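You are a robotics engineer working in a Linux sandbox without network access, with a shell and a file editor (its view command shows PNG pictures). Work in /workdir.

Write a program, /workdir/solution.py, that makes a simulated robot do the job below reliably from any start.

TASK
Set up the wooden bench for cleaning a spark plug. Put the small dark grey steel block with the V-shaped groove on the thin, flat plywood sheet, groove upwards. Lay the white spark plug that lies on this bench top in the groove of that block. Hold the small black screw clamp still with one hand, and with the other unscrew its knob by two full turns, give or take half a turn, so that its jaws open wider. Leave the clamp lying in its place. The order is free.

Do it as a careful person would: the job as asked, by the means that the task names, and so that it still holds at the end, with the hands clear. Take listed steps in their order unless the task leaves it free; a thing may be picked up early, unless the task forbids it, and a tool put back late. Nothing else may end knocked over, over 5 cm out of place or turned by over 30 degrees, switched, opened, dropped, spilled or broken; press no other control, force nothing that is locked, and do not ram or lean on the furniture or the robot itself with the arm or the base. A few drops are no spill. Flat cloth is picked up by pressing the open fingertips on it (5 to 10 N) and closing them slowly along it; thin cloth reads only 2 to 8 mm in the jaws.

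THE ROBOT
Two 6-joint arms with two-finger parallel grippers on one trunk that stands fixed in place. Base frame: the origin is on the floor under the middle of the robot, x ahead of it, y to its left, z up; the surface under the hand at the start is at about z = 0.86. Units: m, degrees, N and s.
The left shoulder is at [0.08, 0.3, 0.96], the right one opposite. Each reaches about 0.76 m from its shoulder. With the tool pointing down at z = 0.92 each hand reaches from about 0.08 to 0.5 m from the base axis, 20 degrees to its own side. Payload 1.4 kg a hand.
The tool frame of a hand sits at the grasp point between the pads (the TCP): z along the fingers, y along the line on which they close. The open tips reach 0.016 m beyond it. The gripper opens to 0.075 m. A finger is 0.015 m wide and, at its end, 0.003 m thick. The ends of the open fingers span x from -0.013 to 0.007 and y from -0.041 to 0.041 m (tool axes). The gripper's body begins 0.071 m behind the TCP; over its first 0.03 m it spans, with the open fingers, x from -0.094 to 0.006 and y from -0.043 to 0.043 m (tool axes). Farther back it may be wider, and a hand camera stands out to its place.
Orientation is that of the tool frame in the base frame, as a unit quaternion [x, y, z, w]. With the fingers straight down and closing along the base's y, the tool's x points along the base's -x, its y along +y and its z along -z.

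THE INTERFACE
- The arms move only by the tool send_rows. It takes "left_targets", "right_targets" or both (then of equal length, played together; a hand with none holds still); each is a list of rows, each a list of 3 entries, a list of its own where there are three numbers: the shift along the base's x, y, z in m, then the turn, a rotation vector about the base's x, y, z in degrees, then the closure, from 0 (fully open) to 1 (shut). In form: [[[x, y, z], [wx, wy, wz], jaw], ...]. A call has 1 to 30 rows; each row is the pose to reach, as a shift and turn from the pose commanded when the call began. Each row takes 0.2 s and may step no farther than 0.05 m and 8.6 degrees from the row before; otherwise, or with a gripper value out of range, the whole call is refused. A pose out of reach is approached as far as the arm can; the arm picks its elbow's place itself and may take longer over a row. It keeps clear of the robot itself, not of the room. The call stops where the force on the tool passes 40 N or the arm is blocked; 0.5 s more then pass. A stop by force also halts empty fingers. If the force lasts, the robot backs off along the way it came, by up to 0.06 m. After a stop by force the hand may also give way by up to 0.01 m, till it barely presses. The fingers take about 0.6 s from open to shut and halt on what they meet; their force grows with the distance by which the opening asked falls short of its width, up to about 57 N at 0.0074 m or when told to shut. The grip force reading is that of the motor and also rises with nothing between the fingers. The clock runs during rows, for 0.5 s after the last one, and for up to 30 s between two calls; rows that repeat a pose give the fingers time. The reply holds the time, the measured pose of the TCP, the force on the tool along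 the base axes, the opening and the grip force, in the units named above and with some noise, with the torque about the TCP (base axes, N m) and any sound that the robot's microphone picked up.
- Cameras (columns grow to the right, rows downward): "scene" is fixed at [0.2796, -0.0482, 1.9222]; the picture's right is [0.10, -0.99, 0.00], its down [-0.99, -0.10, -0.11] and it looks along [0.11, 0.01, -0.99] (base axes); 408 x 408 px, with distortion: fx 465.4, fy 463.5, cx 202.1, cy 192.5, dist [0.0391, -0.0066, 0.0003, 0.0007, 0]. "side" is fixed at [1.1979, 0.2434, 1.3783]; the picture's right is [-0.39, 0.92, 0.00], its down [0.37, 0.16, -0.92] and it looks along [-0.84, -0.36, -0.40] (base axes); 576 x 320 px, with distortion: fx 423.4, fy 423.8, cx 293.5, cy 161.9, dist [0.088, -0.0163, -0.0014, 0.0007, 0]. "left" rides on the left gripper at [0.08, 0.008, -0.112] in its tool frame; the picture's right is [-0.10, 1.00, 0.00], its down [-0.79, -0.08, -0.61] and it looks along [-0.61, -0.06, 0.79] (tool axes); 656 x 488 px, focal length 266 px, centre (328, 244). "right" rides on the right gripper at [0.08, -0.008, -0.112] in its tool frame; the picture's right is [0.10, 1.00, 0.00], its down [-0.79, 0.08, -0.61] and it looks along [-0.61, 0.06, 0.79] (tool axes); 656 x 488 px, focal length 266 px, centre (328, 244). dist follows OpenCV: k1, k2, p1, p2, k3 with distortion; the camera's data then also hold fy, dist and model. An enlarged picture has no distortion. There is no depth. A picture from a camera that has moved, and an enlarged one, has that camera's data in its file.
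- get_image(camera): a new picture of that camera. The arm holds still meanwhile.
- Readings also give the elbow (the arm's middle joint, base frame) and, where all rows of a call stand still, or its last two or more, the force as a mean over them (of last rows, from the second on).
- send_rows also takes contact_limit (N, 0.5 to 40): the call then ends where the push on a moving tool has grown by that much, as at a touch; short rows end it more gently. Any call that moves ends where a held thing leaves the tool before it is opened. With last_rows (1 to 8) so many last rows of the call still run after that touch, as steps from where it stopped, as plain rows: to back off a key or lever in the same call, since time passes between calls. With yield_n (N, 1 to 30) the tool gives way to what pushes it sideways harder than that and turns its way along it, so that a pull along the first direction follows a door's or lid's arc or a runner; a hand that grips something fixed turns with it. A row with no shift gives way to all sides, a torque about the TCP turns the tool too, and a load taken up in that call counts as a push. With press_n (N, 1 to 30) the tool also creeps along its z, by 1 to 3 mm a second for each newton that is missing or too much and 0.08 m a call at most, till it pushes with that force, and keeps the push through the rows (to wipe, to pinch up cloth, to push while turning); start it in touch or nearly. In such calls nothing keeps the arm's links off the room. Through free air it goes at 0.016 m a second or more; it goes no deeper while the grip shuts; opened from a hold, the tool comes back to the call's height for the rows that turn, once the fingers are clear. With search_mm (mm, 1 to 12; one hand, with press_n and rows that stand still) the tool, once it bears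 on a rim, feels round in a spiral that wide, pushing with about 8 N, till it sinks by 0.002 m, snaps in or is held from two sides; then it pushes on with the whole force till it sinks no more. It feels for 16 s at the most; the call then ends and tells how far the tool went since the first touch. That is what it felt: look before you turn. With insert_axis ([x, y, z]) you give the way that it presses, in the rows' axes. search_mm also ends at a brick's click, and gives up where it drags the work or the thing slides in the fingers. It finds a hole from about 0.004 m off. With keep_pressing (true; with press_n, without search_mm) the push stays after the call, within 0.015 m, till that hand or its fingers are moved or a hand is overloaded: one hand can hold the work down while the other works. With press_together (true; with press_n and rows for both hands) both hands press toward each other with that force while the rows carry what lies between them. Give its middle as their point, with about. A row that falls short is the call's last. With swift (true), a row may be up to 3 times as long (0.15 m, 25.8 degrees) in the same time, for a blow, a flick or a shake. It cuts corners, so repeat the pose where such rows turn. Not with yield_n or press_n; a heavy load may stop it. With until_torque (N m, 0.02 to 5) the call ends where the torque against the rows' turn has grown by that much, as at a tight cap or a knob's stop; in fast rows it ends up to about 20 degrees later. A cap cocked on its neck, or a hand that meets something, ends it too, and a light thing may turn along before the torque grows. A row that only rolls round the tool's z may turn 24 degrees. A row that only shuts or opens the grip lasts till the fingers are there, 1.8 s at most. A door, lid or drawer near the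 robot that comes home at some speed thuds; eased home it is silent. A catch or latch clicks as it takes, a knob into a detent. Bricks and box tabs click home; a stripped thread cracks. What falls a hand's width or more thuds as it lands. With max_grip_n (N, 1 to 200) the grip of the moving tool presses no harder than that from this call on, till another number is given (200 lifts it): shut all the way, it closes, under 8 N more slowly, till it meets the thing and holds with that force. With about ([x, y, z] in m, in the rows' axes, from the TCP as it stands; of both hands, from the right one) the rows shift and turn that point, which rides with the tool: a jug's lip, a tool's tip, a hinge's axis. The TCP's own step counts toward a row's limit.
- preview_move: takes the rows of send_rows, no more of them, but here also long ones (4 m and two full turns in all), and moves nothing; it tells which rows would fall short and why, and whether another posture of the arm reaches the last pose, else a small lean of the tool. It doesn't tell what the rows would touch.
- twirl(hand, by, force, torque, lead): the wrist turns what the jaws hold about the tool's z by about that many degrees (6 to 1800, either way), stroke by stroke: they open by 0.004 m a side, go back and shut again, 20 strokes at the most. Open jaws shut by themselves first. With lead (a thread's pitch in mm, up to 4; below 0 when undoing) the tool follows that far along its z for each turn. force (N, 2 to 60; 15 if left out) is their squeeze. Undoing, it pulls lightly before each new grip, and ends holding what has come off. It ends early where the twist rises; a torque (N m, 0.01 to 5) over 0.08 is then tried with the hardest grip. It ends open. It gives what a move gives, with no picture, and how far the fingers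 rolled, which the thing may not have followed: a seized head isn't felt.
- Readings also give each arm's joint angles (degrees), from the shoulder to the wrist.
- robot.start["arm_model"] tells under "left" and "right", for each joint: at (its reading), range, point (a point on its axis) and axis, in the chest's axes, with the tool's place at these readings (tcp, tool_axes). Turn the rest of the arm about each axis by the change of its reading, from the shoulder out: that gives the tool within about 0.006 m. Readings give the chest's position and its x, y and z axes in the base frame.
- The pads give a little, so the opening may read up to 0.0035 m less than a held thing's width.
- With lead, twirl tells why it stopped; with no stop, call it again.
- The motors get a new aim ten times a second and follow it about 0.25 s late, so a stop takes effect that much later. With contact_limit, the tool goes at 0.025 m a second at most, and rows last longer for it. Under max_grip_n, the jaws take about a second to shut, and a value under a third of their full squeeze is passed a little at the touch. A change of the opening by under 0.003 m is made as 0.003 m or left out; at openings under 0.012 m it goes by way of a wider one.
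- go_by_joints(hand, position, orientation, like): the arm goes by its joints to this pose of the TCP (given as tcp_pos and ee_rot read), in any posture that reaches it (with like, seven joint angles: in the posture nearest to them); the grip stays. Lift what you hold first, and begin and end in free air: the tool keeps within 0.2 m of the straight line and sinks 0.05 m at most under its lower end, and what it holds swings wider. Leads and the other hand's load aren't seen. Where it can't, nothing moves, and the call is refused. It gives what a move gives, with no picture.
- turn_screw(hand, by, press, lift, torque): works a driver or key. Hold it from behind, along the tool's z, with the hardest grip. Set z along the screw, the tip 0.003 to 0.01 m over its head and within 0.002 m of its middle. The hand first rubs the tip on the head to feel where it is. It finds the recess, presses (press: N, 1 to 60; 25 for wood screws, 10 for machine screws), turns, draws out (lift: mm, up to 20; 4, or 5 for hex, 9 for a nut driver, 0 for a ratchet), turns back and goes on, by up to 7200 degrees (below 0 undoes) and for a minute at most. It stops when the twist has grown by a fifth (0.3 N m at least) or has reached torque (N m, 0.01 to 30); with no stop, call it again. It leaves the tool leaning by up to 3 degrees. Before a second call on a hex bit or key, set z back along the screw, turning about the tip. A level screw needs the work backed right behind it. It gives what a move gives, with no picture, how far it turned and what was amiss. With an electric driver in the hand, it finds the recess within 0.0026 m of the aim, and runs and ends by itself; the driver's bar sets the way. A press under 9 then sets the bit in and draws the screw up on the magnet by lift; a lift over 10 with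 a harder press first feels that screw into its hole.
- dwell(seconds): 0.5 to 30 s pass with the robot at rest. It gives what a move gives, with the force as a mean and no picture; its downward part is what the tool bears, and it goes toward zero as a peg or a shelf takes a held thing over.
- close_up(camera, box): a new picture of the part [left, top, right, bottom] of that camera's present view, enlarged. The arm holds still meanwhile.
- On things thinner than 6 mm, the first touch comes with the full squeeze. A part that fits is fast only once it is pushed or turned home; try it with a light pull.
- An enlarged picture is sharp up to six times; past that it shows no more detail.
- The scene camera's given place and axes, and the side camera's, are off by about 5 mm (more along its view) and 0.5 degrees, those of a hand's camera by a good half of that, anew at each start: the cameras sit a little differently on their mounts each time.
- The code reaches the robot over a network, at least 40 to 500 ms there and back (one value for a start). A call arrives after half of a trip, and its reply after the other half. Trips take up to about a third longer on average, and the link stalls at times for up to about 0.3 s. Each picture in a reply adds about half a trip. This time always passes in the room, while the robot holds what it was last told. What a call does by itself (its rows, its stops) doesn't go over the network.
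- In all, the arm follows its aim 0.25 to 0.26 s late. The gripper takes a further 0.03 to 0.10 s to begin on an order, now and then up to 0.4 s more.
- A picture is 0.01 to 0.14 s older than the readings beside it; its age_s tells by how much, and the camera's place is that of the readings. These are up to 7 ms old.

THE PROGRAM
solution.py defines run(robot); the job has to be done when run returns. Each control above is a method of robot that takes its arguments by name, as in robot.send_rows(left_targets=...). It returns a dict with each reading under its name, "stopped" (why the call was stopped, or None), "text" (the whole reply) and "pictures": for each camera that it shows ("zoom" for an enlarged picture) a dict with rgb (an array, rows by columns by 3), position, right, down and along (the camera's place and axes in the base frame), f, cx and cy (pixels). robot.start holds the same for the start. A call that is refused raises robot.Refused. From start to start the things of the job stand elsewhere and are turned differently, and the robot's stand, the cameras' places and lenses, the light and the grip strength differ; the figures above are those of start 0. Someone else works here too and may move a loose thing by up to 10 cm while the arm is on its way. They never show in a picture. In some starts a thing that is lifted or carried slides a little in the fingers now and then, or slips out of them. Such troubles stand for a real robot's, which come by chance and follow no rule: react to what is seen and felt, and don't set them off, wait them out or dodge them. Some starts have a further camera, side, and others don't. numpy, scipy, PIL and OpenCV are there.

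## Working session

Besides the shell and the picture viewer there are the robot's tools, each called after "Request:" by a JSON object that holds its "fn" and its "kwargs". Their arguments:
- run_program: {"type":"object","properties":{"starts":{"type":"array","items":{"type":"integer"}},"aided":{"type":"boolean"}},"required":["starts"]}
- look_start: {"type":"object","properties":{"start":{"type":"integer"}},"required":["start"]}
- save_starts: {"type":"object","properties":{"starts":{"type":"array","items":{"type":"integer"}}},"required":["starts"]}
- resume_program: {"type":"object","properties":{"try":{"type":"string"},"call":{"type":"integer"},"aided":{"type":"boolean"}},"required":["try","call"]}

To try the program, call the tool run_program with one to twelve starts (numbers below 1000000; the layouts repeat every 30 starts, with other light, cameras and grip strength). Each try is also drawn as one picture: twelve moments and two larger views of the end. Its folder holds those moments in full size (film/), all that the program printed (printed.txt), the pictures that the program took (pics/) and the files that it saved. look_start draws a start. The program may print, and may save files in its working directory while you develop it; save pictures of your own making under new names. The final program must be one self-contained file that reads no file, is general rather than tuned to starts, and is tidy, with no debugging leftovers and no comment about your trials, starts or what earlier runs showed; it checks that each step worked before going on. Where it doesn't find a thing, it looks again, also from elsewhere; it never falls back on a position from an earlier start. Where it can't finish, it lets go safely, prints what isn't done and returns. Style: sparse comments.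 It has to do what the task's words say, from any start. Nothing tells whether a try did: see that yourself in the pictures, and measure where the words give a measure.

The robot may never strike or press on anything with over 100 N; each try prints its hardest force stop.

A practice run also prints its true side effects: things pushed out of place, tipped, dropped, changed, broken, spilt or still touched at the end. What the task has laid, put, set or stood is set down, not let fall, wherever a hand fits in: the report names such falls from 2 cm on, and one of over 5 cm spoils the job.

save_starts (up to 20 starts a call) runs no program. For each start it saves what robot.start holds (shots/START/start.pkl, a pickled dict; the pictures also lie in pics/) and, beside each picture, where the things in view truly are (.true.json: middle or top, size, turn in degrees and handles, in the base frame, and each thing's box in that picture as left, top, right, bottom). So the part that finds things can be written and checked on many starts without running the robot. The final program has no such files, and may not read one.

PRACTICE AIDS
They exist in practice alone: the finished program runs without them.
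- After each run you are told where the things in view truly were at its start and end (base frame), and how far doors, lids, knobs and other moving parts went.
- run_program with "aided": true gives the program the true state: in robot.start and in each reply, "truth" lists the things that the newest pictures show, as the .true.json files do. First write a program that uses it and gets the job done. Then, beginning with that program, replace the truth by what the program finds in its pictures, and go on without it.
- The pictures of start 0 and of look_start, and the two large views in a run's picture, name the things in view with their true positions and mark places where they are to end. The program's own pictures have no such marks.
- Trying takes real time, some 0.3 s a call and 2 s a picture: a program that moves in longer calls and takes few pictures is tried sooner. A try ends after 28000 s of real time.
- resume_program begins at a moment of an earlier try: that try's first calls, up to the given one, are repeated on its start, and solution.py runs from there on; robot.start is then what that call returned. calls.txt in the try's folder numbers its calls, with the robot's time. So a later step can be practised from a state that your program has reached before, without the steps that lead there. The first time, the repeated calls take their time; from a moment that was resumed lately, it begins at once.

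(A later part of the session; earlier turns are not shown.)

View /workdir/v/scenes0.png

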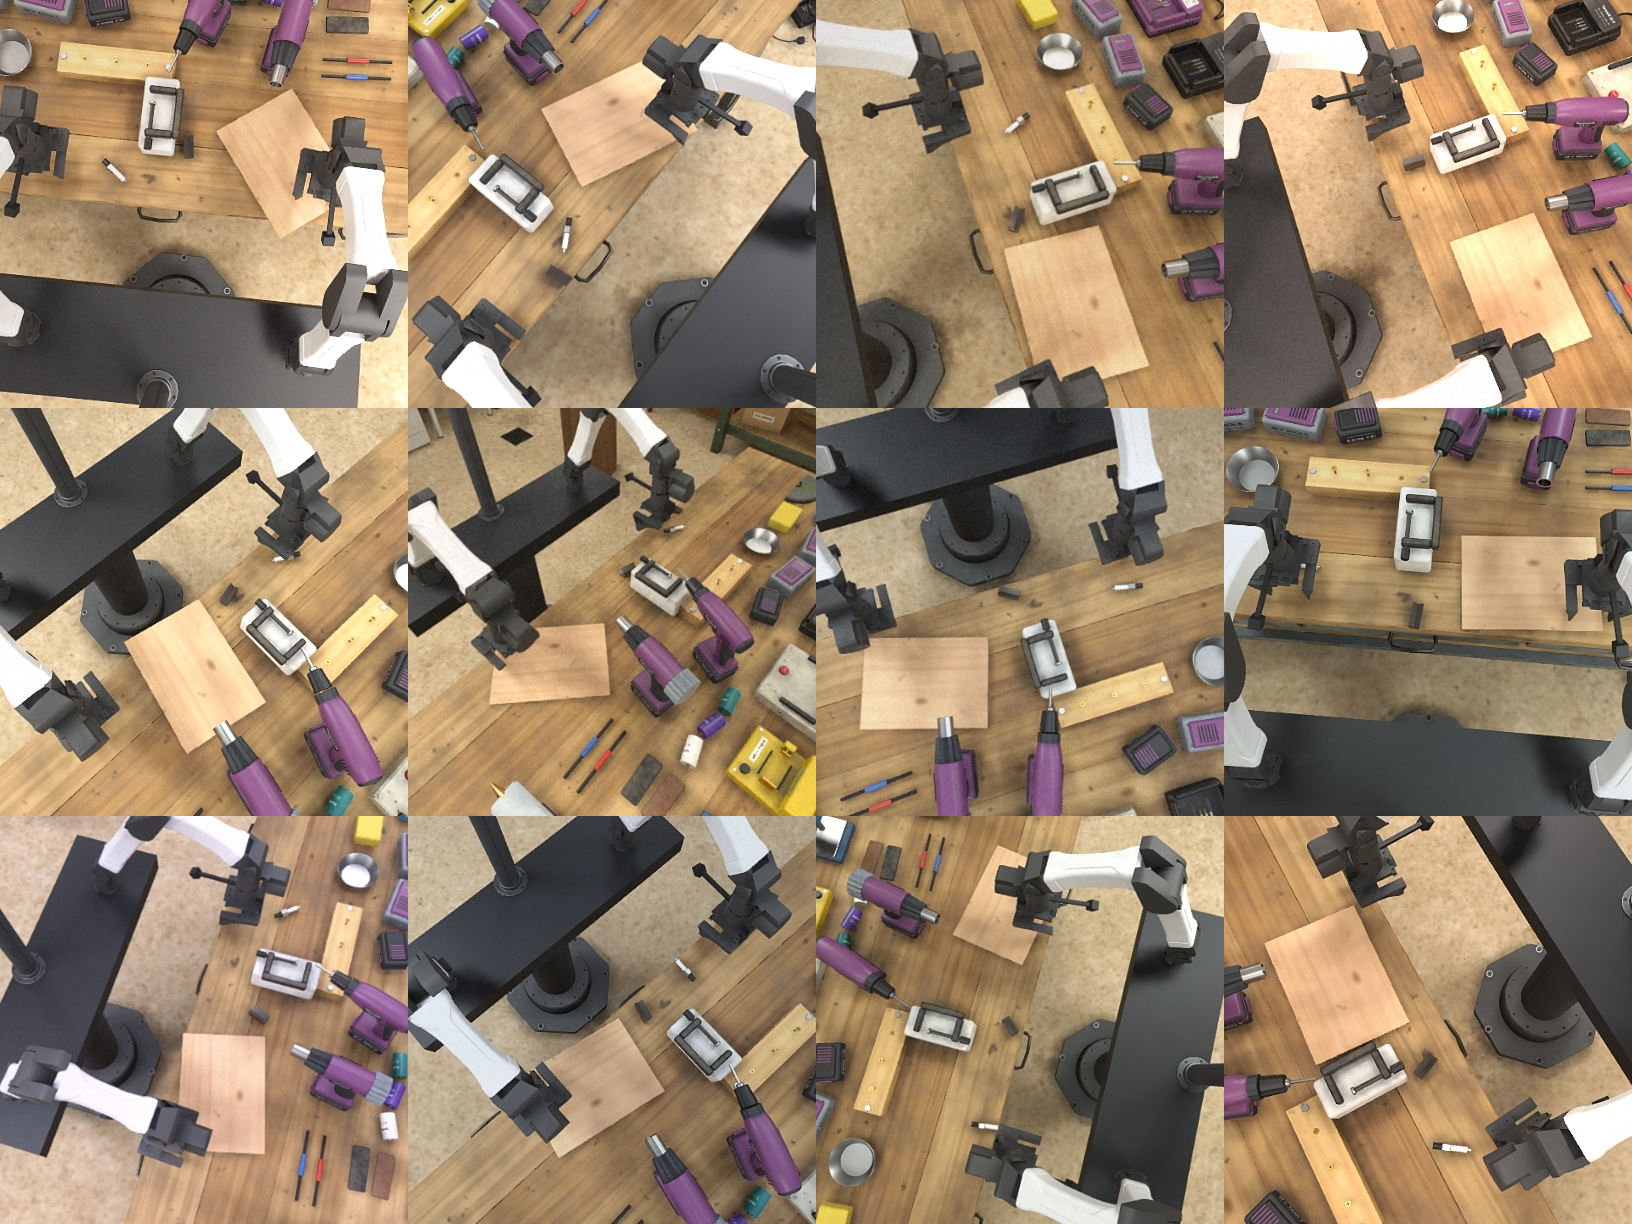

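View /workdir/v/scenes1.png

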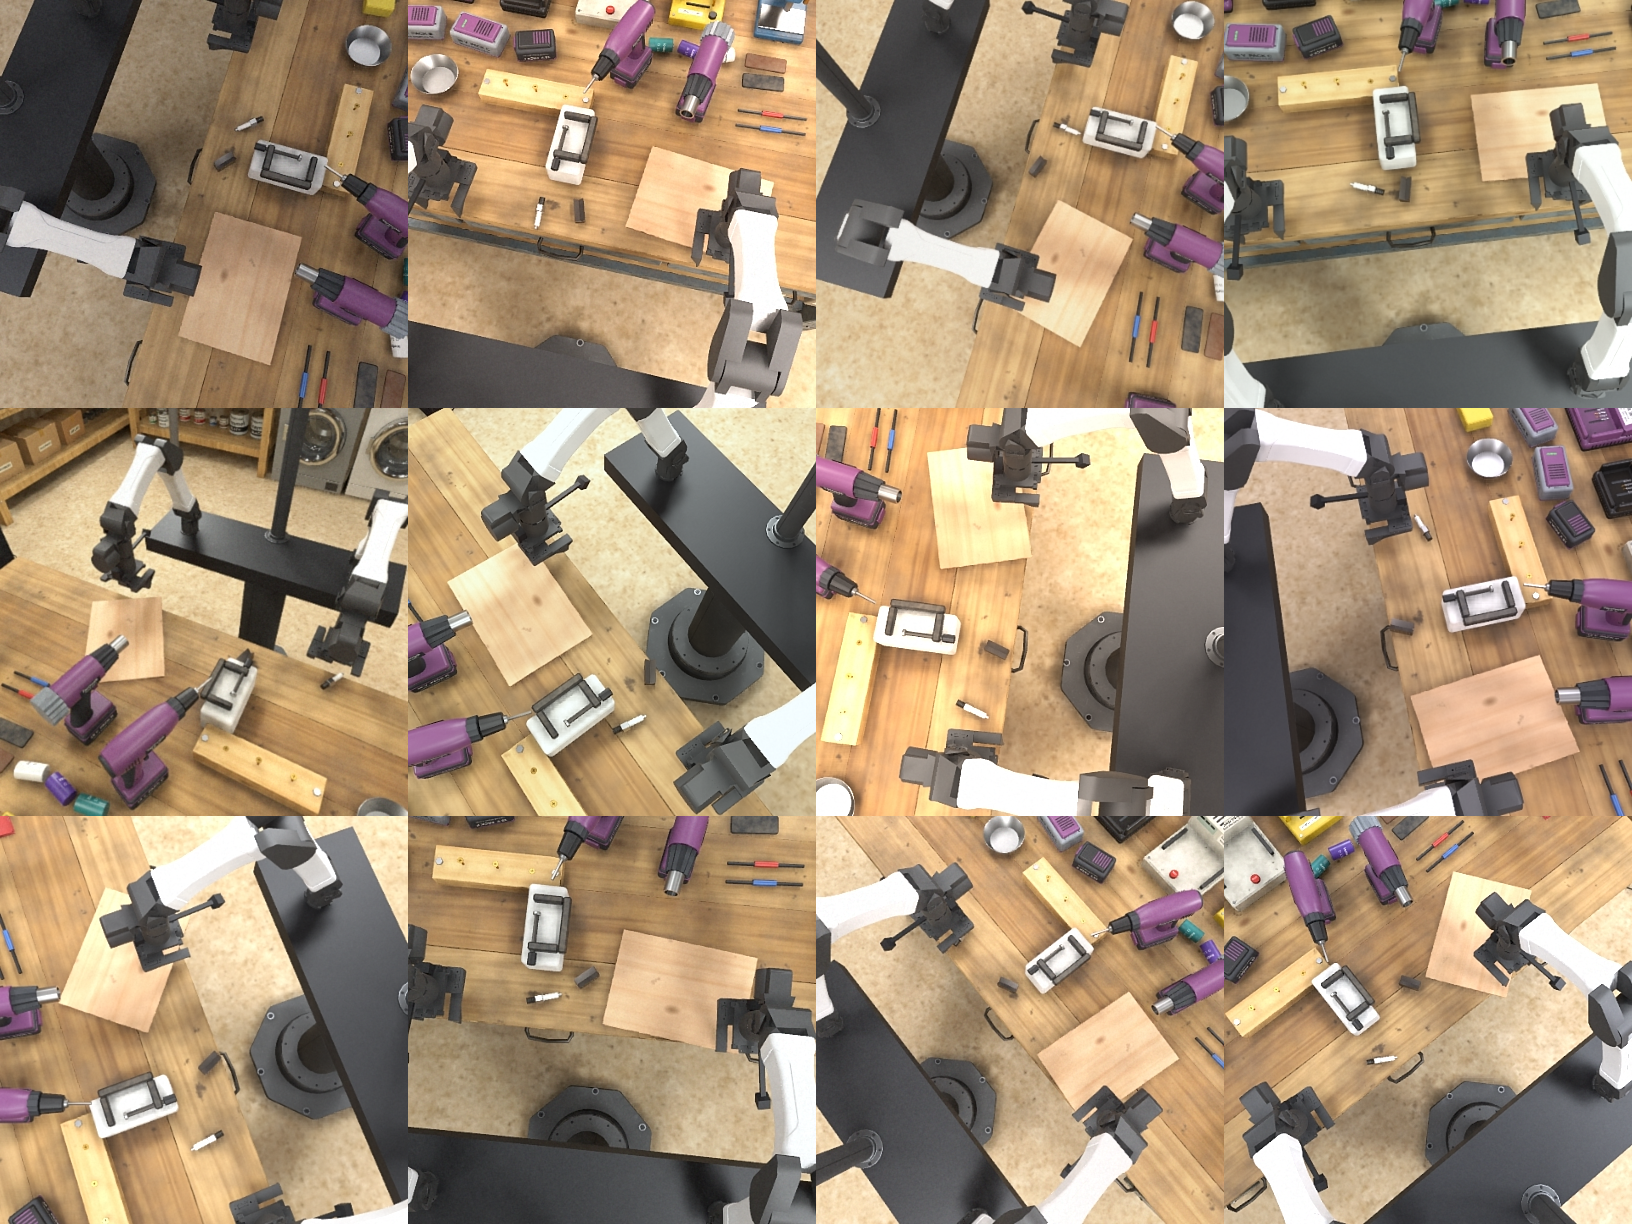

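```bash
cd /workdir; cat > kin.py <<'E'
import numpy as np
from scipy.spatial.transform import Rotation as Rot
class Arm:
    def __init__(s, start, hand):
        m = start['arm_model'][hand]
        s.idx=[i for i in range(7) if np.linalg.norm(m['axis'][i])>0.5]
        s.at=np.radians([m['at'][i] for i in s.idx])
        ax=np.array([m['axis'][i] for i in s.idx],float); s.ax=ax/np.linalg.norm(ax,axis=1)[:,None]
        c=np.array(start['chest position'])
        s.pt=np.array([m['point'][i] for i in s.idx])+c
        s.rng=np.radians([m['range'][i] for i in s.idx])
        s.tcp=np.array(m['tcp'])+c
        s.R0=Rot.from_matrix(np.array(m['tool_axes']).T).as_matrix()
    def fk(s,q,full=False):
        R=np.eye(3);t=np.zeros(3);P=[];A=[]
        for i in range(6):
            P.append(R@s.pt[i]+t);A.append(R@s.ax[i])
            a=s.ax[i];th=q[i]-s.at[i]
            K=np.array([[0,-a[2],a[1]],[a[2],0,-a[0]],[-a[1],a[0],0]])
            Ri=np.eye(3)+np.sin(th)*K+(1-np.cos(th))*K@K
            t=t+R@(s.pt[i]-Ri@s.pt[i]);R=R@Ri
        p=R@s.tcp+t;Rt=R@s.R0
        return (p,Rt,np.array(P),np.array(A)) if full else (p,Rt)
    def ik(s,p,R,q0=None,it=60):
        q=(s.at if q0 is None else q0).copy()
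        for k in range(it):
            pp,RR,P,A=s.fk(q,True)
            e=np.r_[p-pp,0.2*Rot.from_matrix(R@RR.T).as_rotvec()]
            if np.linalg.norm(e)<1e-4: break
            J=np.r_[np.cross(A,pp-P).T,0.2*A.T]
            d=np.linalg.solve(J.T@J+1e-4*np.eye(6),J.T@e)
            d*=min(1,0.4/np.abs(d).max())
            q=np.clip(q+d,s.rng[:,0],s.rng[:,1])
        return q,np.linalg.norm(e)
def tool(z,y):
    z=np.array(z,float);z/=np.linalg.norm(z);y=np.array(y,float);y-=z*(y@z);y/=np.linalg.norm(y)
    return np.c_[np.cross(y,z),y,z]
E
python3 -c "
from kin import *
import pickle
st=pickle.load(open('shots/0/start.pkl','rb'))
for h,sy in (('left',.3),('right',-.3)):
    a=Arm(st,h)
    for tilt in (0,15,30,45,60,75,90):
        for z in (0.87,0.945,1.05):
            best=0;q=None
            for r in np.arange(.25,.9,.005):
                R=tool([np.sin(np.radians(tilt)),0,-np.cos(np.radians(tilt))],[0,1,0])
                qq,e=a.ik(np.array([.06+r,sy,z]),R,q)
                if e<1e-3:
                    if not best: lo=r
                    best=r;q=qq
            print(h,tilt,z,round(lo,3),round(best,3),np.degrees(q).round())
    break
"
cat > solution.py <<'E'
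import numpy as np, pickle
from scipy.spatial.transform import Rotation as Rot
def proj(c,p):
    d=np.array(p)-c['position'];z=d@c['along']
    return np.array([c['cx']+c['f']*(d@c['right'])/z,c['cy']+c['f']*(d@c['down'])/z])
def tool(z,y):
    z=np.array(z,float);z/=np.linalg.norm(z);y=np.array(y,float);y-=z*(y@z);y/=np.linalg.norm(y)
    return np.c_[np.cross(y,z),y,z]
def run(robot):
    T={t['name']:t for t in robot.start['truth']['things']} if isinstance(robot.start['truth'],dict) else {t['name']:t for t in robot.start['truth']}
    print(robot.start['truth'])
    rec=[]
    for cam in ('scene','side'):
        c=robot.start['pictures'][cam]
        for n in ('small screw clamp','vee block','spark plug'):
            u,v=proj(c,T[n]['centre'])
            r=robot.close_up(camera=cam,box=[int(u-40),int(v-40),int(u+40),int(v+40)])
            print(r['text']); rec.append(r)
    r=robot.send_rows(left_targets=[[[0,0,.04*i],[0,0,0],0] for i in range(1,4)],right_targets=[[[0,0,.04*i],[0,0,0],0] for i in range(1,4)])
    print(r['text'],r['pictures'].keys())
    def go(p,R):
        r=robot.go_by_joints(hand='left',position=list(p),orientation=list(Rot.from_matrix(R).as_quat()))
        print(r['text'])
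        r=robot.get_image(camera='left'); rec.append(r); print(r['text'])
    k=np.array(T['small screw clamp knob']['centre'])
    go(k+[-.04,0,.06],tool([.5,0,-.87],[0,1,0]))
    go(k+[-.03,0,.03],tool([.8,0,-.6],[0,1,0]))
    go(k+[0.02,0.04,.06],tool([.3,-.5,-.8],[1,.5,0]))
    p=np.array(T['spark plug']['centre'])
    go(p+[-.0,0,.1],tool([0,0,-1],[0,1,0]))
    go(p+[-.0,0,.035],tool([0,0,-1],[0,1,0]))
    pickle.dump(rec,open('rec.pkl','wb'))
E
```

```text
left 0 0.87 0.25 0.465 [ 0. 65. 30. 85. 90.  0.]
left 0 0.945 0.25 0.42 [ 0. 48. 45. 87. 90.  0.]AttributeError: 'NoneType' object has no attribute 'degrees'

The above exception was the direct cause of the following exception:

Traceback (most recent call last):
  File "<string>", line 16, in <module>
    print(h,tilt,z,round(lo,3),round(best,3),np.degrees(q).round())
                                             ~~~~~~~~~~^^^
TypeError: loop of ufunc does not support argument 0 of type NoneType which has no callable degrees method
```

Request:
{"fn": "run_program", "kwargs": {"starts": [0], "aided": true}}

```text
start 0: the program ran to its end; ended at 14 s after 17 calls; force stops 0; side effects: none; picture: runs/003_start0/film.png
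truly, at the start (base frame, m): vee block middle [0.495, -0.011, 0.873], turned 97.0 degrees; plywood backing board middle [0.484, -0.235, 0.863], turned -144.0 degrees; spark plug middle [0.424, 0.152, 0.869], turned -128.0 degrees; small screw clamp middle [0.549, 0.045, 0.944], turned 180.0 degrees; small screw clamp knob middle [0.478, 0.072, 0.944], turned to 0.0 degrees (shut -2880.0, open 3360.0); drivers drawer middle [0.535, -0.46, 0.728], slid to 0.0 (shut 0.0, open 0.35); small screw clamp screw middle [0.535, 0.072, 0.944], slid to -0.0 (shut -0.024, open 0.028); left batten screw middle [0.665, 0.24, 0.904], slid to 0.0 (shut 0.0, open 0.02); salt block middle [0.55, 0.059, 0.897], turned -90.0 degrees; steel parts dish middle [0.665, 0.42, 0.876], turned -90.0 degrees; middle batten screw middle [0.665, 0.17, 0.904], slid to 0.0 (shut 0.0, open 0.02); spliced cable piece middle [0.7, -0.38, 0.864], turned -87.0 degrees; bits drawer middle [0.535, 0.05, 0.728], slid to 0.0 (shut 0.0, open 0.35); trimmer spares drawer middle [0.535, 0.56, 0.728], slid to 0.0 (shut 0.0, open 0.35); right batten screw middle [0.665, 0.1, 0.884], slid to 0.02 (shut 0.0, open 0.02); heat gun trigger middle [0.7, -0.19, 0.992], slid to -0.0 (shut 0.0, open 0.007)
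truly, at the end (base frame, m): vee block middle [0.495, -0.011, 0.873], turned 97.0 degrees; plywood backing board middle [0.484, -0.235, 0.863], turned -144.0 degrees; spark plug middle [0.424, 0.152, 0.869], turned -128.0 degrees; small screw clamp middle [0.549, 0.045, 0.944], turned 180.0 degrees; small screw clamp knob middle [0.478, 0.072, 0.944], turned to 0.0 degrees (shut -2880.0, open 3360.0); small screw clamp screw middle [0.535, 0.072, 0.944], slid to -0.0 (shut -0.024, open 0.028); salt block middle [0.55, 0.059, 0.897], turned -90.0 degrees; bits drawer middle [0.535, 0.05, 0.728], slid to 0.0 (shut 0.0, open 0.35); middle batten screw middle [0.665, 0.17, 0.904], slid to 0.0 (shut 0.0, open 0.02); right batten screw middle [0.665, 0.1, 0.884], slid to 0.02 (shut 0.0, open 0.02); left batten screw middle [0.665, 0.24, 0.904], slid to 0.0 (shut 0.0, open 0.02); driver drill chuck middle [0.665, 0.015, 1.036], turned to 0.0 degrees (shut 0.0, open 360.0); heat gun trigger middle [0.7, -0.19, 0.992], slid to -0.0 (shut 0.0, open 0.007); pack H release button middle [0.682, -0.187, 0.881], slid to -0.0 (shut 0.0, open 0.003); spliced cable piece middle [0.7, -0.38, 0.864], turned -87.0 degrees; heat gun middle [0.705, -0.191, 0.99], turned -10.0 degrees
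truly, parts that move: small screw clamp knob turns from -2880 (shut) to 3360 (open) degrees: 0 at the start, 0 to 0 on the way, 0 at the end; drivers drawer slides from 0 (shut) to 350 (open) mm: 0 at the start, 0 to 0 on the way, 0 at the end; small screw clamp screw slides from -24 (shut) to 28 (open) mm: -0 at the start, -0 to -0 on the way, -0 at the end; left batten screw slides from 0 (shut) to 20 (open) mm: 0 at the start, 0 to 0 on the way, 0 at the end; middle batten screw slides from 0 (shut) to 20 (open) mm: 0 at the start, 0 to 0 on the way, 0 at the end; bits drawer slides from 0 (shut) to 350 (open) mm: 0 at the start, 0 to 0 on the way, 0 at the end; trimmer spares drawer slides from 0 (shut) to 350 (open) mm: 0 at the start, 0 to 0 on the way, 0 at the end; right batten screw slides from 0 (shut) to 20 (open) mm: 20 at the start, 20 to 20 on the way, 20 at the end
004]
right_wrist_force: [-1.2, 0.6, -0.6]
right_wrist_torque: [-0.02, -0.06, 0.0]
right_width: 0.075
right_gripper_force: 0.0
right_joint angles: [-0.3, 25.1, 0.0, 68.2, 86.2, 90.3, -0.4]
right_elbow: [0.1919, -0.3009, 1.1991]
chest position: [0.0001, 0.0001, 0.9602]
chest axes: [[1.0, 0.0, 0.0], [0.0, 1.0, 0.0], [0.0, 0.0, 1.0]]
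taken
t: 9.9
left_tcp_pos: [0.4967, 0.1127, 1.0053]
left_ee_rot: [0.494, 0.812, -0.143, 0.276]
left_wrist_force: [-9.1, 2.4, -5.1]
left_wrist_torque: [-0.01, -0.05, 0.07]
left_width: 0.075
left_gripper_force: 0.0
left_joint angles: [18.6, 26.4, 0.0, 69.7, 54.6, 67.7, -38.0]
left_elbow: [0.1898, 0.2561, 1.1959]
right_tcp_pos: [0.3978, -0.3029, 1.0043]
right_ee_rot: [-0.001, 1.0, -0.003, 0.004]
right_wrist_force: [-1.6, -0.5, -2.7]
right_wrist_torque: [0.02, -0.02, 0.0]
right_width: 0.075
right_gripper_force: 0.1
right_joint angles: [-0.3, 25.1, 0.0, 68.2, 86.3, 90.3, -0.4]
right_elbow: [0.1919, -0.3009, 1.1991]
chest position: [0.0001, 0.0001, 0.9602]
chest axes: [[1.0, 0.0, 0.0], [0.0, 1.0, 0.0], [0.0, 0.0, 1.0]]
taken
t: 11.8
left_tcp_pos: [0.4237, 0.1534, 0.9713]
left_ee_rot: [0.0, 1.0, -0.003, 0.001]
left_wrist_force: [-9.0, 4.2, -3.4]
left_wrist_torque: [-0.08, -0.02, -0.07]
left_width: 0.075
left_gripper_force: 0.0
left_joint angles: [19.7, 38.5, 0.0, 55.0, 86.3, 89.8, 19.7]
left_elbow: [0.2329, 0.2381, 1.167]
right_tcp_pos: [0.3979, -0.3031, 1.0043]
right_ee_rot: [-0.001, 1.0, -0.003, 0.004]
right_wrist_force: [-1.2, 0.1, -1.8]
right_wrist_torque: [0.0, -0.02, -0.01]
right_width: 0.075
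right_gripper_force: 0.0
right_joint angles: [-0.3, 25.1, 0.0, 68.2, 86.3, 90.3, -0.4]
right_elbow: [0.1919, -0.3009, 1.1991]
chest position: [0.0001, 0.0001, 0.9602]
chest axes: [[1.0, 0.0, 0.0], [0.0, 1.0, 0.0], [0.0, 0.0, 1.0]]
taken
t: 13.7
left_tcp_pos: [0.4257, 0.1521, 0.9063]
left_ee_rot: [-0.001, 1.0, -0.003, 0.0]
left_wrist_force: [5.6, -1.5, 1.5]
left_wrist_torque: [-0.01, 0.03, -0.02]
left_width: 0.075
left_gripper_force: 0.1
left_joint angles: [19.7, 38.3, 0.0, 70.1, 71.4, 89.8, 19.9]
left_elbow: [0.2329, 0.2381, 1.167]
right_tcp_pos: [0.3979, -0.3031, 1.0044]
right_ee_rot: [-0.001, 1.0, -0.003, 0.004]
right_wrist_force: [-0.9, -0.2, -1.2]
right_wrist_torque: [0.04, -0.03, -0.02]
right_width: 0.075
right_gripper_force: 0.1
right_joint angles: [-0.3, 25.1, 0.0, 68.2, 86.3, 90.3, -0.4]
right_elbow: [0.1919, -0.3009, 1.1991]
chest position: [0.0001, 0.0001, 0.9602]
chest axes: [[1.0, 0.0, 0.0], [0.0, 1.0, 0.0], [0.0, 0.0, 1.0]]
taken
```

```bash
cd /workdir; ls runs/ runs/003_start0 runs/003_start0/pics runs/003_start0/film; cat runs/003_start0/calls.txt | cut -c1-200; head -c 1500 runs/003_start0/printed.txt; python3 -c "
import pickle,cv2,numpy as np
rec=pickle.load(open('runs/003_start0/rec.pkl','rb'))
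for r in rec: print({k:(v['rgb'].shape,v['f'],v['cx']) for k,v in r['pictures'].items()})
a=[cv2.resize(r['pictures']['zoom']['rgb'],(480,480)) for r in rec[:6]]
cv2.imwrite('v/a.png',np.vstack([np.hstack(a[:3]),np.hstack(a[3:])])[...,::-1])
a=[r['pictures']['left']['rgb'] for r in rec[6:]]
cv2.imwrite('v/b.png',np.vstack([np.hstack(a[:2]),np.hstack([a[2],a[4]])])[...,::-1])
"
```

```text
runs/:
003_start0

runs/003_start0:
calls.txt
film
film.png
pics
printed.txt
rec.pkl
solution.py

runs/003_start0/film:
00_0s.png
01_0s.png
02_6s.png
03_6s.png
04_6s.png
05_6s.png
06_12s.png
07_12s.png
08_12s.png
09_12s.png
10_14s.png
11_14s.png

runs/003_start0/pics:
000_left.json
000_left.png
000_right.json
000_right.png
000_scene.json
000_scene.png
000_side.json
000_side.png
001_zoom.json
001_zoom.png
002_zoom.json
002_zoom.png
003_zoom.json
003_zoom.png
004_zoom.json
004_zoom.png
005_zoom.json
005_zoom.png
006_zoom.json
006_zoom.png
010_left.json
010_left.png
012_left.json
012_left.png
014_left.json
014_left.png
017_left.json
017_left.png
019_left.json
019_left.png
1 0.3 s close_up
2 0.8 s close_up
3 1.3 s close_up
4 1.8 s close_up
5 2.3 s close_up
6 2.8 s close_up
7 4.4 s send_rows
8 5.8 s go_by_joints
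9 6.2 s get_image
10 7.8 s go_by_joints
11 8.2 s get_image
12 9.9 s go_by_joints
13 10.2 s get_image
14 11.8 s go_by_joints
15 12.2 s get_image
16 13.7 s go_by_joints
17 14.0 s get_image
[{'name': 'vee block', 'centre': [0.495, -0.011, 0.873], 'size': [0.022, 0.05, 0.026], 'yaw': 97.0, 'tilt': 0, 'foot_top_z': [0.86, 0.886]}, {'name': 'plywood backing board', 'centre': [0.484, -0.235, 0.863], 'size': [0.285, 0.205, 0.006], 'yaw': -144.0, 'tilt': 0, 'foot_top_z': [0.86, 0.866]}, {'name': 'spark plug', 'centre': [0.424, 0.152, 0.869], 'size': [0.066, 0.021, 0.018], 'yaw': -128.0, 'tilt': 0, 'foot_top_z': [0.86, 0.878]}, {'name': 'small screw clamp', 'centre': [0.549, 0.045, 0.944], 'size': [0.11, 0.074, 0.018], 'yaw': 180.0, 'tilt': 0, 'foot_top_z': [0.935, 0.953]}, {'name': 'small screw clamp knob', 'centre': [0.478, 0.072, 0.944], 'handles': [[0.478, 0.072, 0.944]], 'moves': 'turns', 'axis': [1.0, 0.0, 0.0], 'pivot': [0.534, 0.072, 0.944], 'now': 0.0, 'shut_open': [-2880.0, 3360.0]}, {'name': 'drivers drawer', 'centre': [0.535, -0.46, 0.728], 'handles': [[0.33, -0.46, 0.737]], 'moves': 'slides', 'axis': [-1.0, 0.0, 0.0], 'now': 0.0, 'shut_open': [0.0, 0.35]}, {'name': 'small screw clamp screw', 'centre': [0.535, 0.072, 0.944], 'moves': 'slides', 'axis': [1.0, 0.0, 0.0], 'now': -0.0, 'shut_open': [-0.024, 0.028]}, {'name': 'left batten screw', 'centre': [0.665, 0.24, 0.904], 'moves': 'slides', 'axis': [0.0, 0.0, -1.0], 'now': 0.0, 'shut_open': [0.0, 0.02]}, {'name': 'salt block', 'centre': [0.55, 0.059, 0.897], 'size': [0.075, 0.16, 0.075], 'yaw': -90.0, 'tilt': 0, 'foot_top_z': [0.86, 0.935]}, {'name': 'steel parts dish', 'centre': [0.665, 0.42, 0.876], 'size{'zoom': ((408, 408, 3), 2371.6, 357.1)}
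{'zoom': ((408, 408, 3), 2366.6, 240.1)}
{'zoom': ((408, 408, 3), 2366.6, 615.6)}
{'zoom': ((320, 576, 3), 1704.4, 137.4)}
{'zoom': ((320, 576, 3), 1707.8, 213.6)}
{'zoom': ((320, 576, 3), 1706.1, -125.1)}
{'left': ((488, 656, 3), 265.5, 328.0)}
{'left': ((488, 656, 3), 265.5, 328.0)}
{'left': ((488, 656, 3), 265.5, 328.0)}
{'left': ((488, 656, 3), 265.5, 328.0)}
{'left': ((488, 656, 3), 265.5, 328.0)}
```

View /workdir/v/a.png

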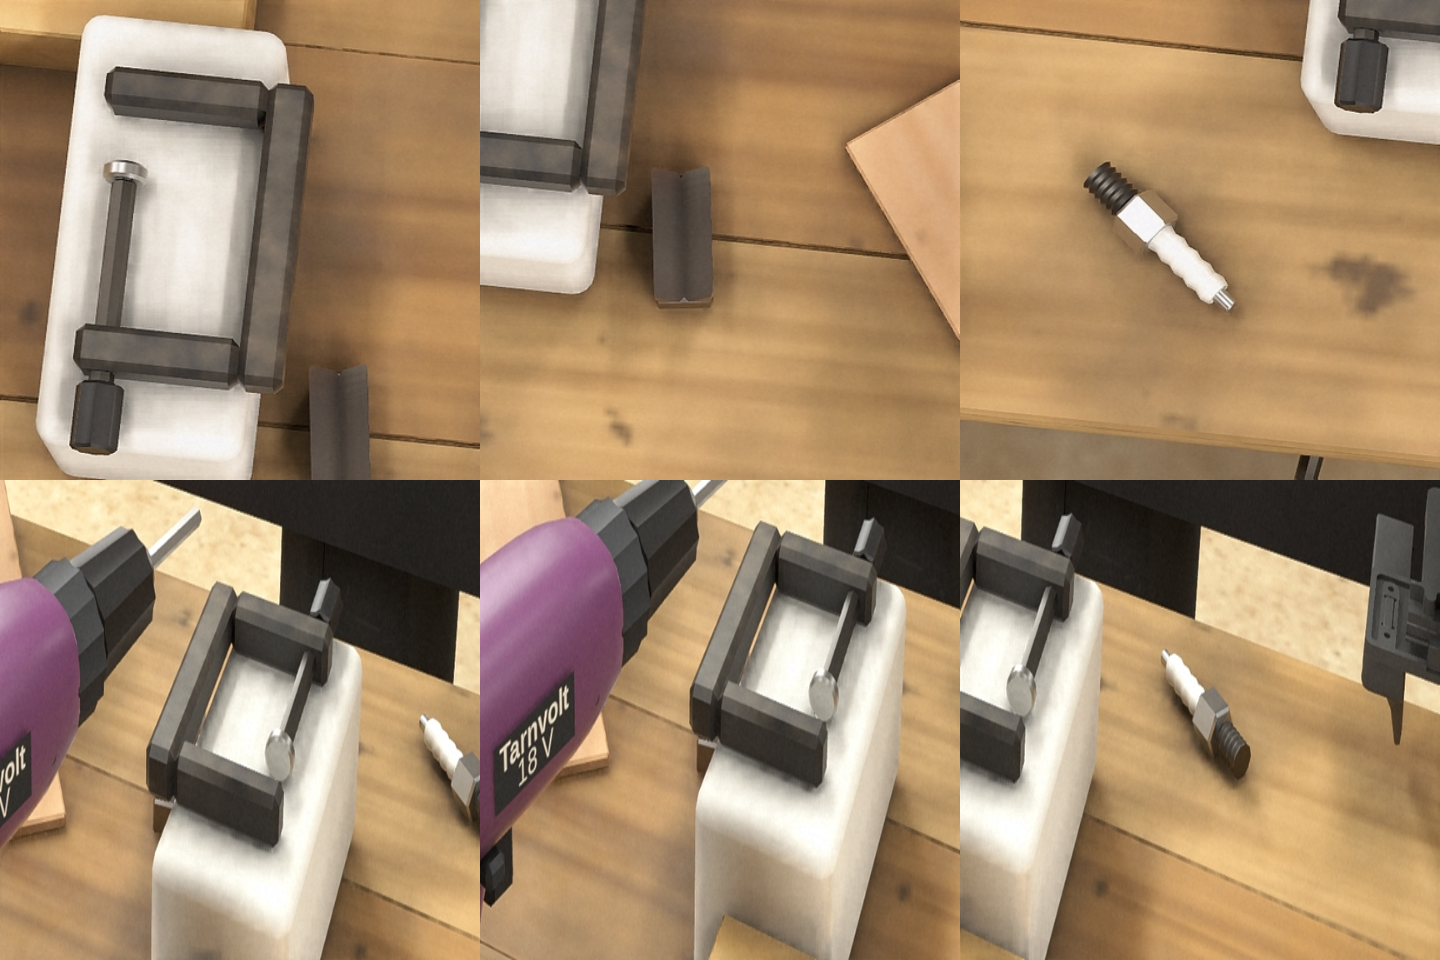

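View /workdir/v/b.png

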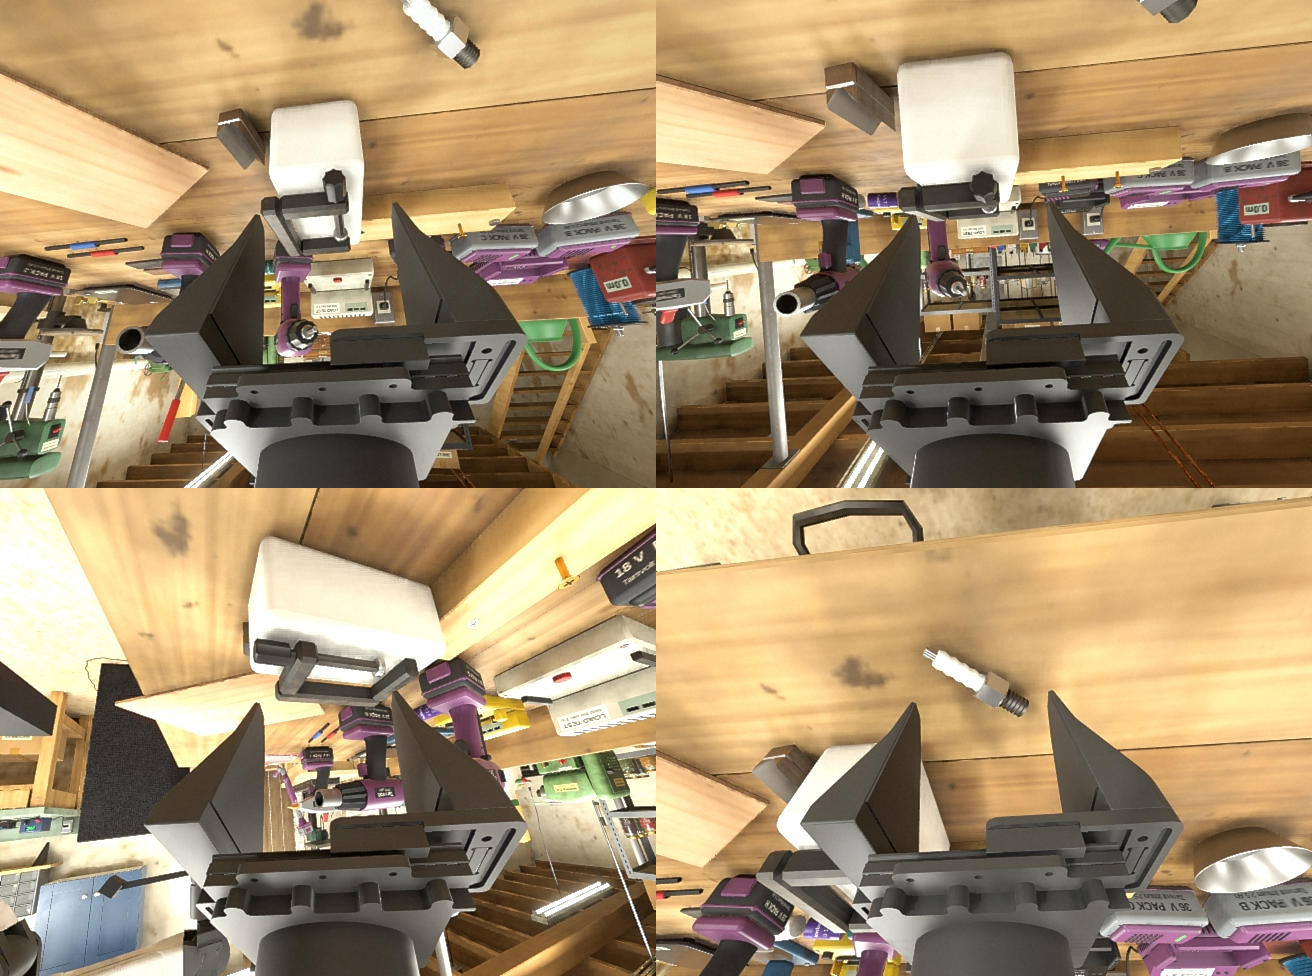

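```bash
cd /workdir; cat > solution.py <<'E'
import numpy as np, pickle
from scipy.spatial.transform import Rotation as Rot
def proj(c,p):
    d=np.array(p)-c['position'];z=d@c['along']
    return np.array([c['cx']+c['f']*(d@c['right'])/z,c['cy']+c['f']*(d@c['down'])/z])
def tool(z,y):
    z=np.array(z,float);z/=np.linalg.norm(z);y=np.array(y,float);y-=z*(y@z);y/=np.linalg.norm(y)
    return np.c_[np.cross(y,z),y,z]
def run(robot):
    T={t['name']:t for t in robot.start['truth']}
    rec=[]
    def zoom(cam,c,p,h):
        u,v=proj(c,p);H,W=c['rgb'].shape[:2]
        r=robot.close_up(camera=cam,box=[int(max(0,u-h*W/H)),int(max(0,v-h)),int(min(W,u+h*W/H)),int(min(H,v+h))]);rec.append(r)
    S=robot.start['pictures']
    r=robot.send_rows(left_targets=[[[0,0,.04*i],[0,0,0],0] for i in range(1,4)],right_targets=[[[0,0,.04*i],[0,0,0],0] for i in range(1,4)])
    def go(h,p,R):
        try: r=robot.go_by_joints(hand=h,position=list(p),orientation=list(Rot.from_matrix(R).as_quat()))
        except robot.Refused as e: print(e)
        r=robot.get_image(camera=h); return r['pictures'][h]
    k=np.array(T['small screw clamp knob']['centre']);b=np.array(T['vee block']['centre']);p=np.array(T['spark plug']['centre'])
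    c=go('left',k+[-.03,0,.03],tool([.8,0,-.6],[0,1,0])); zoom('left',c,k,70)
    c=go('left',k+[0.02,0.05,.04],tool([.1,-.6,-.8],[1,.2,0])); zoom('left',c,k,70)
    c=go('left',[.42,.17,.93],tool([.3,-.2,-.9],[0,1,0])); zoom('left',c,p,70)
    go('left',[.40,.2,1.0],tool([0,0,-1],[0,1,0]))
    zoom('side',S['side'],[.4,.2,1.07],80);zoom('scene',S['scene'],[.4,.2,1.07],80)
    c=go('right',b+[-.06,-.02,.05],tool([.6,.1,-.8],[0,1,0])); zoom('right',c,b,60)
    c=go('right',b+[-.06,-.005,.025],tool([.5,.0,-.87],[0,1,0])); zoom('right',c,b,60)
    c=go('right',b+[-.0,-.06,.04],tool([.25,.5,-.8],[-1,.4,0])); zoom('right',c,b,60)
    go('right',[.40,-.25,1.0],tool([0,0,-1],[0,1,0]))
    go('left',[.50,.05,1.15],tool([1,0,0],[0,1,0])); zoom('scene',S['scene'],[.42,.05,1.15],90)
    go('left',[.50,.05,1.15],tool([1,0,0],[0,0,1])); zoom('scene',S['scene'],[.42,.05,1.15],90);zoom('scene',S['scene'],[.48,.05,1.15],40)
    robot.send_rows(left_targets=[[[0,0,0],[0,0,0],.75]]*2)
    go('left',[.50,.05,1.15],tool([1,0,0],[0,1,0])); zoom('scene',S['scene'],[.46,.05,1.15],50)
    pickle.dump(rec,open('rec.pkl','wb'))
E
cat > sheet.py <<'E'
import sys,cv2,numpy as np
def sheet(ims,out,cols=3,h=420):
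    ims=[cv2.resize(i,(int(i.shape[1]*h/i.shape[0]),h),interpolation=cv2.INTER_AREA if i.shape[0]>h else cv2.INTER_CUBIC) for i in ims]
    rows=[np.hstack(ims[i:i+cols]) for i in range(0,len(ims),cols)]
    W=max(r.shape[1] for r in rows)
    cv2.imwrite(out,np.vstack([np.pad(r,((0,0),(0,W-r.shape[1]),(0,0))) for r in rows])[...,::-1])
if __name__=='__main__':
    sheet([cv2.imread(f)[...,::-1] for f in sys.argv[4:]],sys.argv[1],int(sys.argv[2]),int(sys.argv[3]))
E
```

```text
(no output)
```

Request:
{"fn": "run_program", "kwargs": {"starts": [0], "aided": true}}

```text
start 0: the program ran to its end; ended at 33 s after 36 calls; force stops 0; side effects: none; picture: runs/004_start0/film.png
truly, at the start (base frame, m): vee block middle [0.495, -0.011, 0.873], turned 97.0 degrees; plywood backing board middle [0.484, -0.235, 0.863], turned -144.0 degrees; spark plug middle [0.424, 0.152, 0.869], turned -128.0 degrees; small screw clamp middle [0.549, 0.045, 0.944], turned 180.0 degrees; small screw clamp knob middle [0.478, 0.072, 0.944], turned to 0.0 degrees (shut -2880.0, open 3360.0); drivers drawer middle [0.535, -0.46, 0.728], slid to 0.0 (shut 0.0, open 0.35); small screw clamp screw middle [0.535, 0.072, 0.944], slid to -0.0 (shut -0.024, open 0.028); left batten screw middle [0.665, 0.24, 0.904], slid to 0.0 (shut 0.0, open 0.02); salt block middle [0.55, 0.059, 0.897], turned -90.0 degrees; steel parts dish middle [0.665, 0.42, 0.876], turned -90.0 degrees; middle batten screw middle [0.665, 0.17, 0.904], slid to 0.0 (shut 0.0, open 0.02); spliced cable piece middle [0.7, -0.38, 0.864], turned -87.0 degrees; bits drawer middle [0.535, 0.05, 0.728], slid to 0.0 (shut 0.0, open 0.35); trimmer spares drawer middle [0.535, 0.56, 0.728], slid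 to 0.0 (shut 0.0, open 0.35); right batten screw middle [0.665, 0.1, 0.884], slid to 0.02 (shut 0.0, open 0.02); heat gun trigger middle [0.7, -0.19, 0.992], slid to -0.0 (shut 0.0, open 0.007)
truly, at the end (base frame, m): vee block middle [0.495, -0.011, 0.873], turned 97.0 degrees; plywood backing board middle [0.484, -0.235, 0.863], turned -144.0 degrees; spark plug middle [0.424, 0.152, 0.869], turned -128.0 degrees; small screw clamp middle [0.555, 0.037, 0.944], turned -167.0 degrees; small screw clamp knob middle [0.48, 0.048, 0.944], turned to 19.7 degrees (shut -2880.0, open 3360.0); driver drill chuck middle [0.665, 0.015, 1.036], turned to 0.0 degrees (shut 0.0, open 360.0); small screw clamp screw middle [0.536, 0.061, 0.944], slid to 0.0002 (shut -0.024, open 0.028); salt block middle [0.55, 0.059, 0.897], turned -90.0 degrees; heat gun trigger middle [0.7, -0.19, 0.992], slid to -0.0 (shut 0.0, open 0.007); pack H release button middle [0.682, -0.187, 0.881], slid to -0.0 (shut 0.0, open 0.003); driver drill trigger middle [0.76, -0.02, 0.994], slid to -0.0 (shut 0.0, open 0.007); right batten screw middle [0.665, 0.1, 0.884], slid to 0.02 (shut 0.0, open 0.02); middle batten screw middle [0.665, 0.17, 0.904], slid to 0.0 (shut 0.0, open 0.02); driver drill direction slider middle [0.779, -0.024, 1.01], slid to 0.0 (shut 0.0, open 0.006); driver drill middle [0.762, -0.021, 0.987], turned -20.0 degrees; heat gun middle [0.705, -0.191, 0.99], turned -10.0 degrees
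truly, parts that move: small screw clamp knob turns from -2880 (shut) to 3360 (open) degrees: 0 at the start, 0 to 19.7 on the way, 19.7 at the end; drivers drawer slides from 0 (shut) to 350 (open) mm: 0 at the start, 0 to 0 on the way, 0 at the end; small screw clamp screw slides from -24 (shut) to 28 (open) mm: -0 at the start, -0 to 0.2 on the way, 0.2 at the end; left batten screw slides from 0 (shut) to 20 (open) mm: 0 at the start, 0 to 0 on the way, 0 at the end; middle batten screw slides from 0 (shut) to 20 (open) mm: 0 at the start, 0 to 0 on the way, 0 at the end; bits drawer slides from 0 (shut) to 350 (open) mm: 0 at the start, 0 to 0 on the way, 0 at the end; trimmer spares drawer slides from 0 (shut) to 350 (open) mm: 0 at the start, 0 to 0 on the way, 0 at the end; right batten screw slides from 0 (shut) to 20 (open) mm: 20 at the start, 20 to 20 on the way, 20 at the end
```

```bash
cd /workdir; d=$(ls -d runs/* | tail -1); echo $d; python3 -c "
import pickle,sys
from sheet import *
rec=pickle.load(open('$d/rec.pkl','rb'))
a=[r['pictures']['zoom']['rgb'] for r in rec]
sheet([a[i] for i in (0,1,2,5,6,7)],'v/a.png',3,400)
sheet([a[i] for i in (3,4,8,9,10,11)],'v/b.png',3,480)
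"
```

```text
runs/004_start0
```

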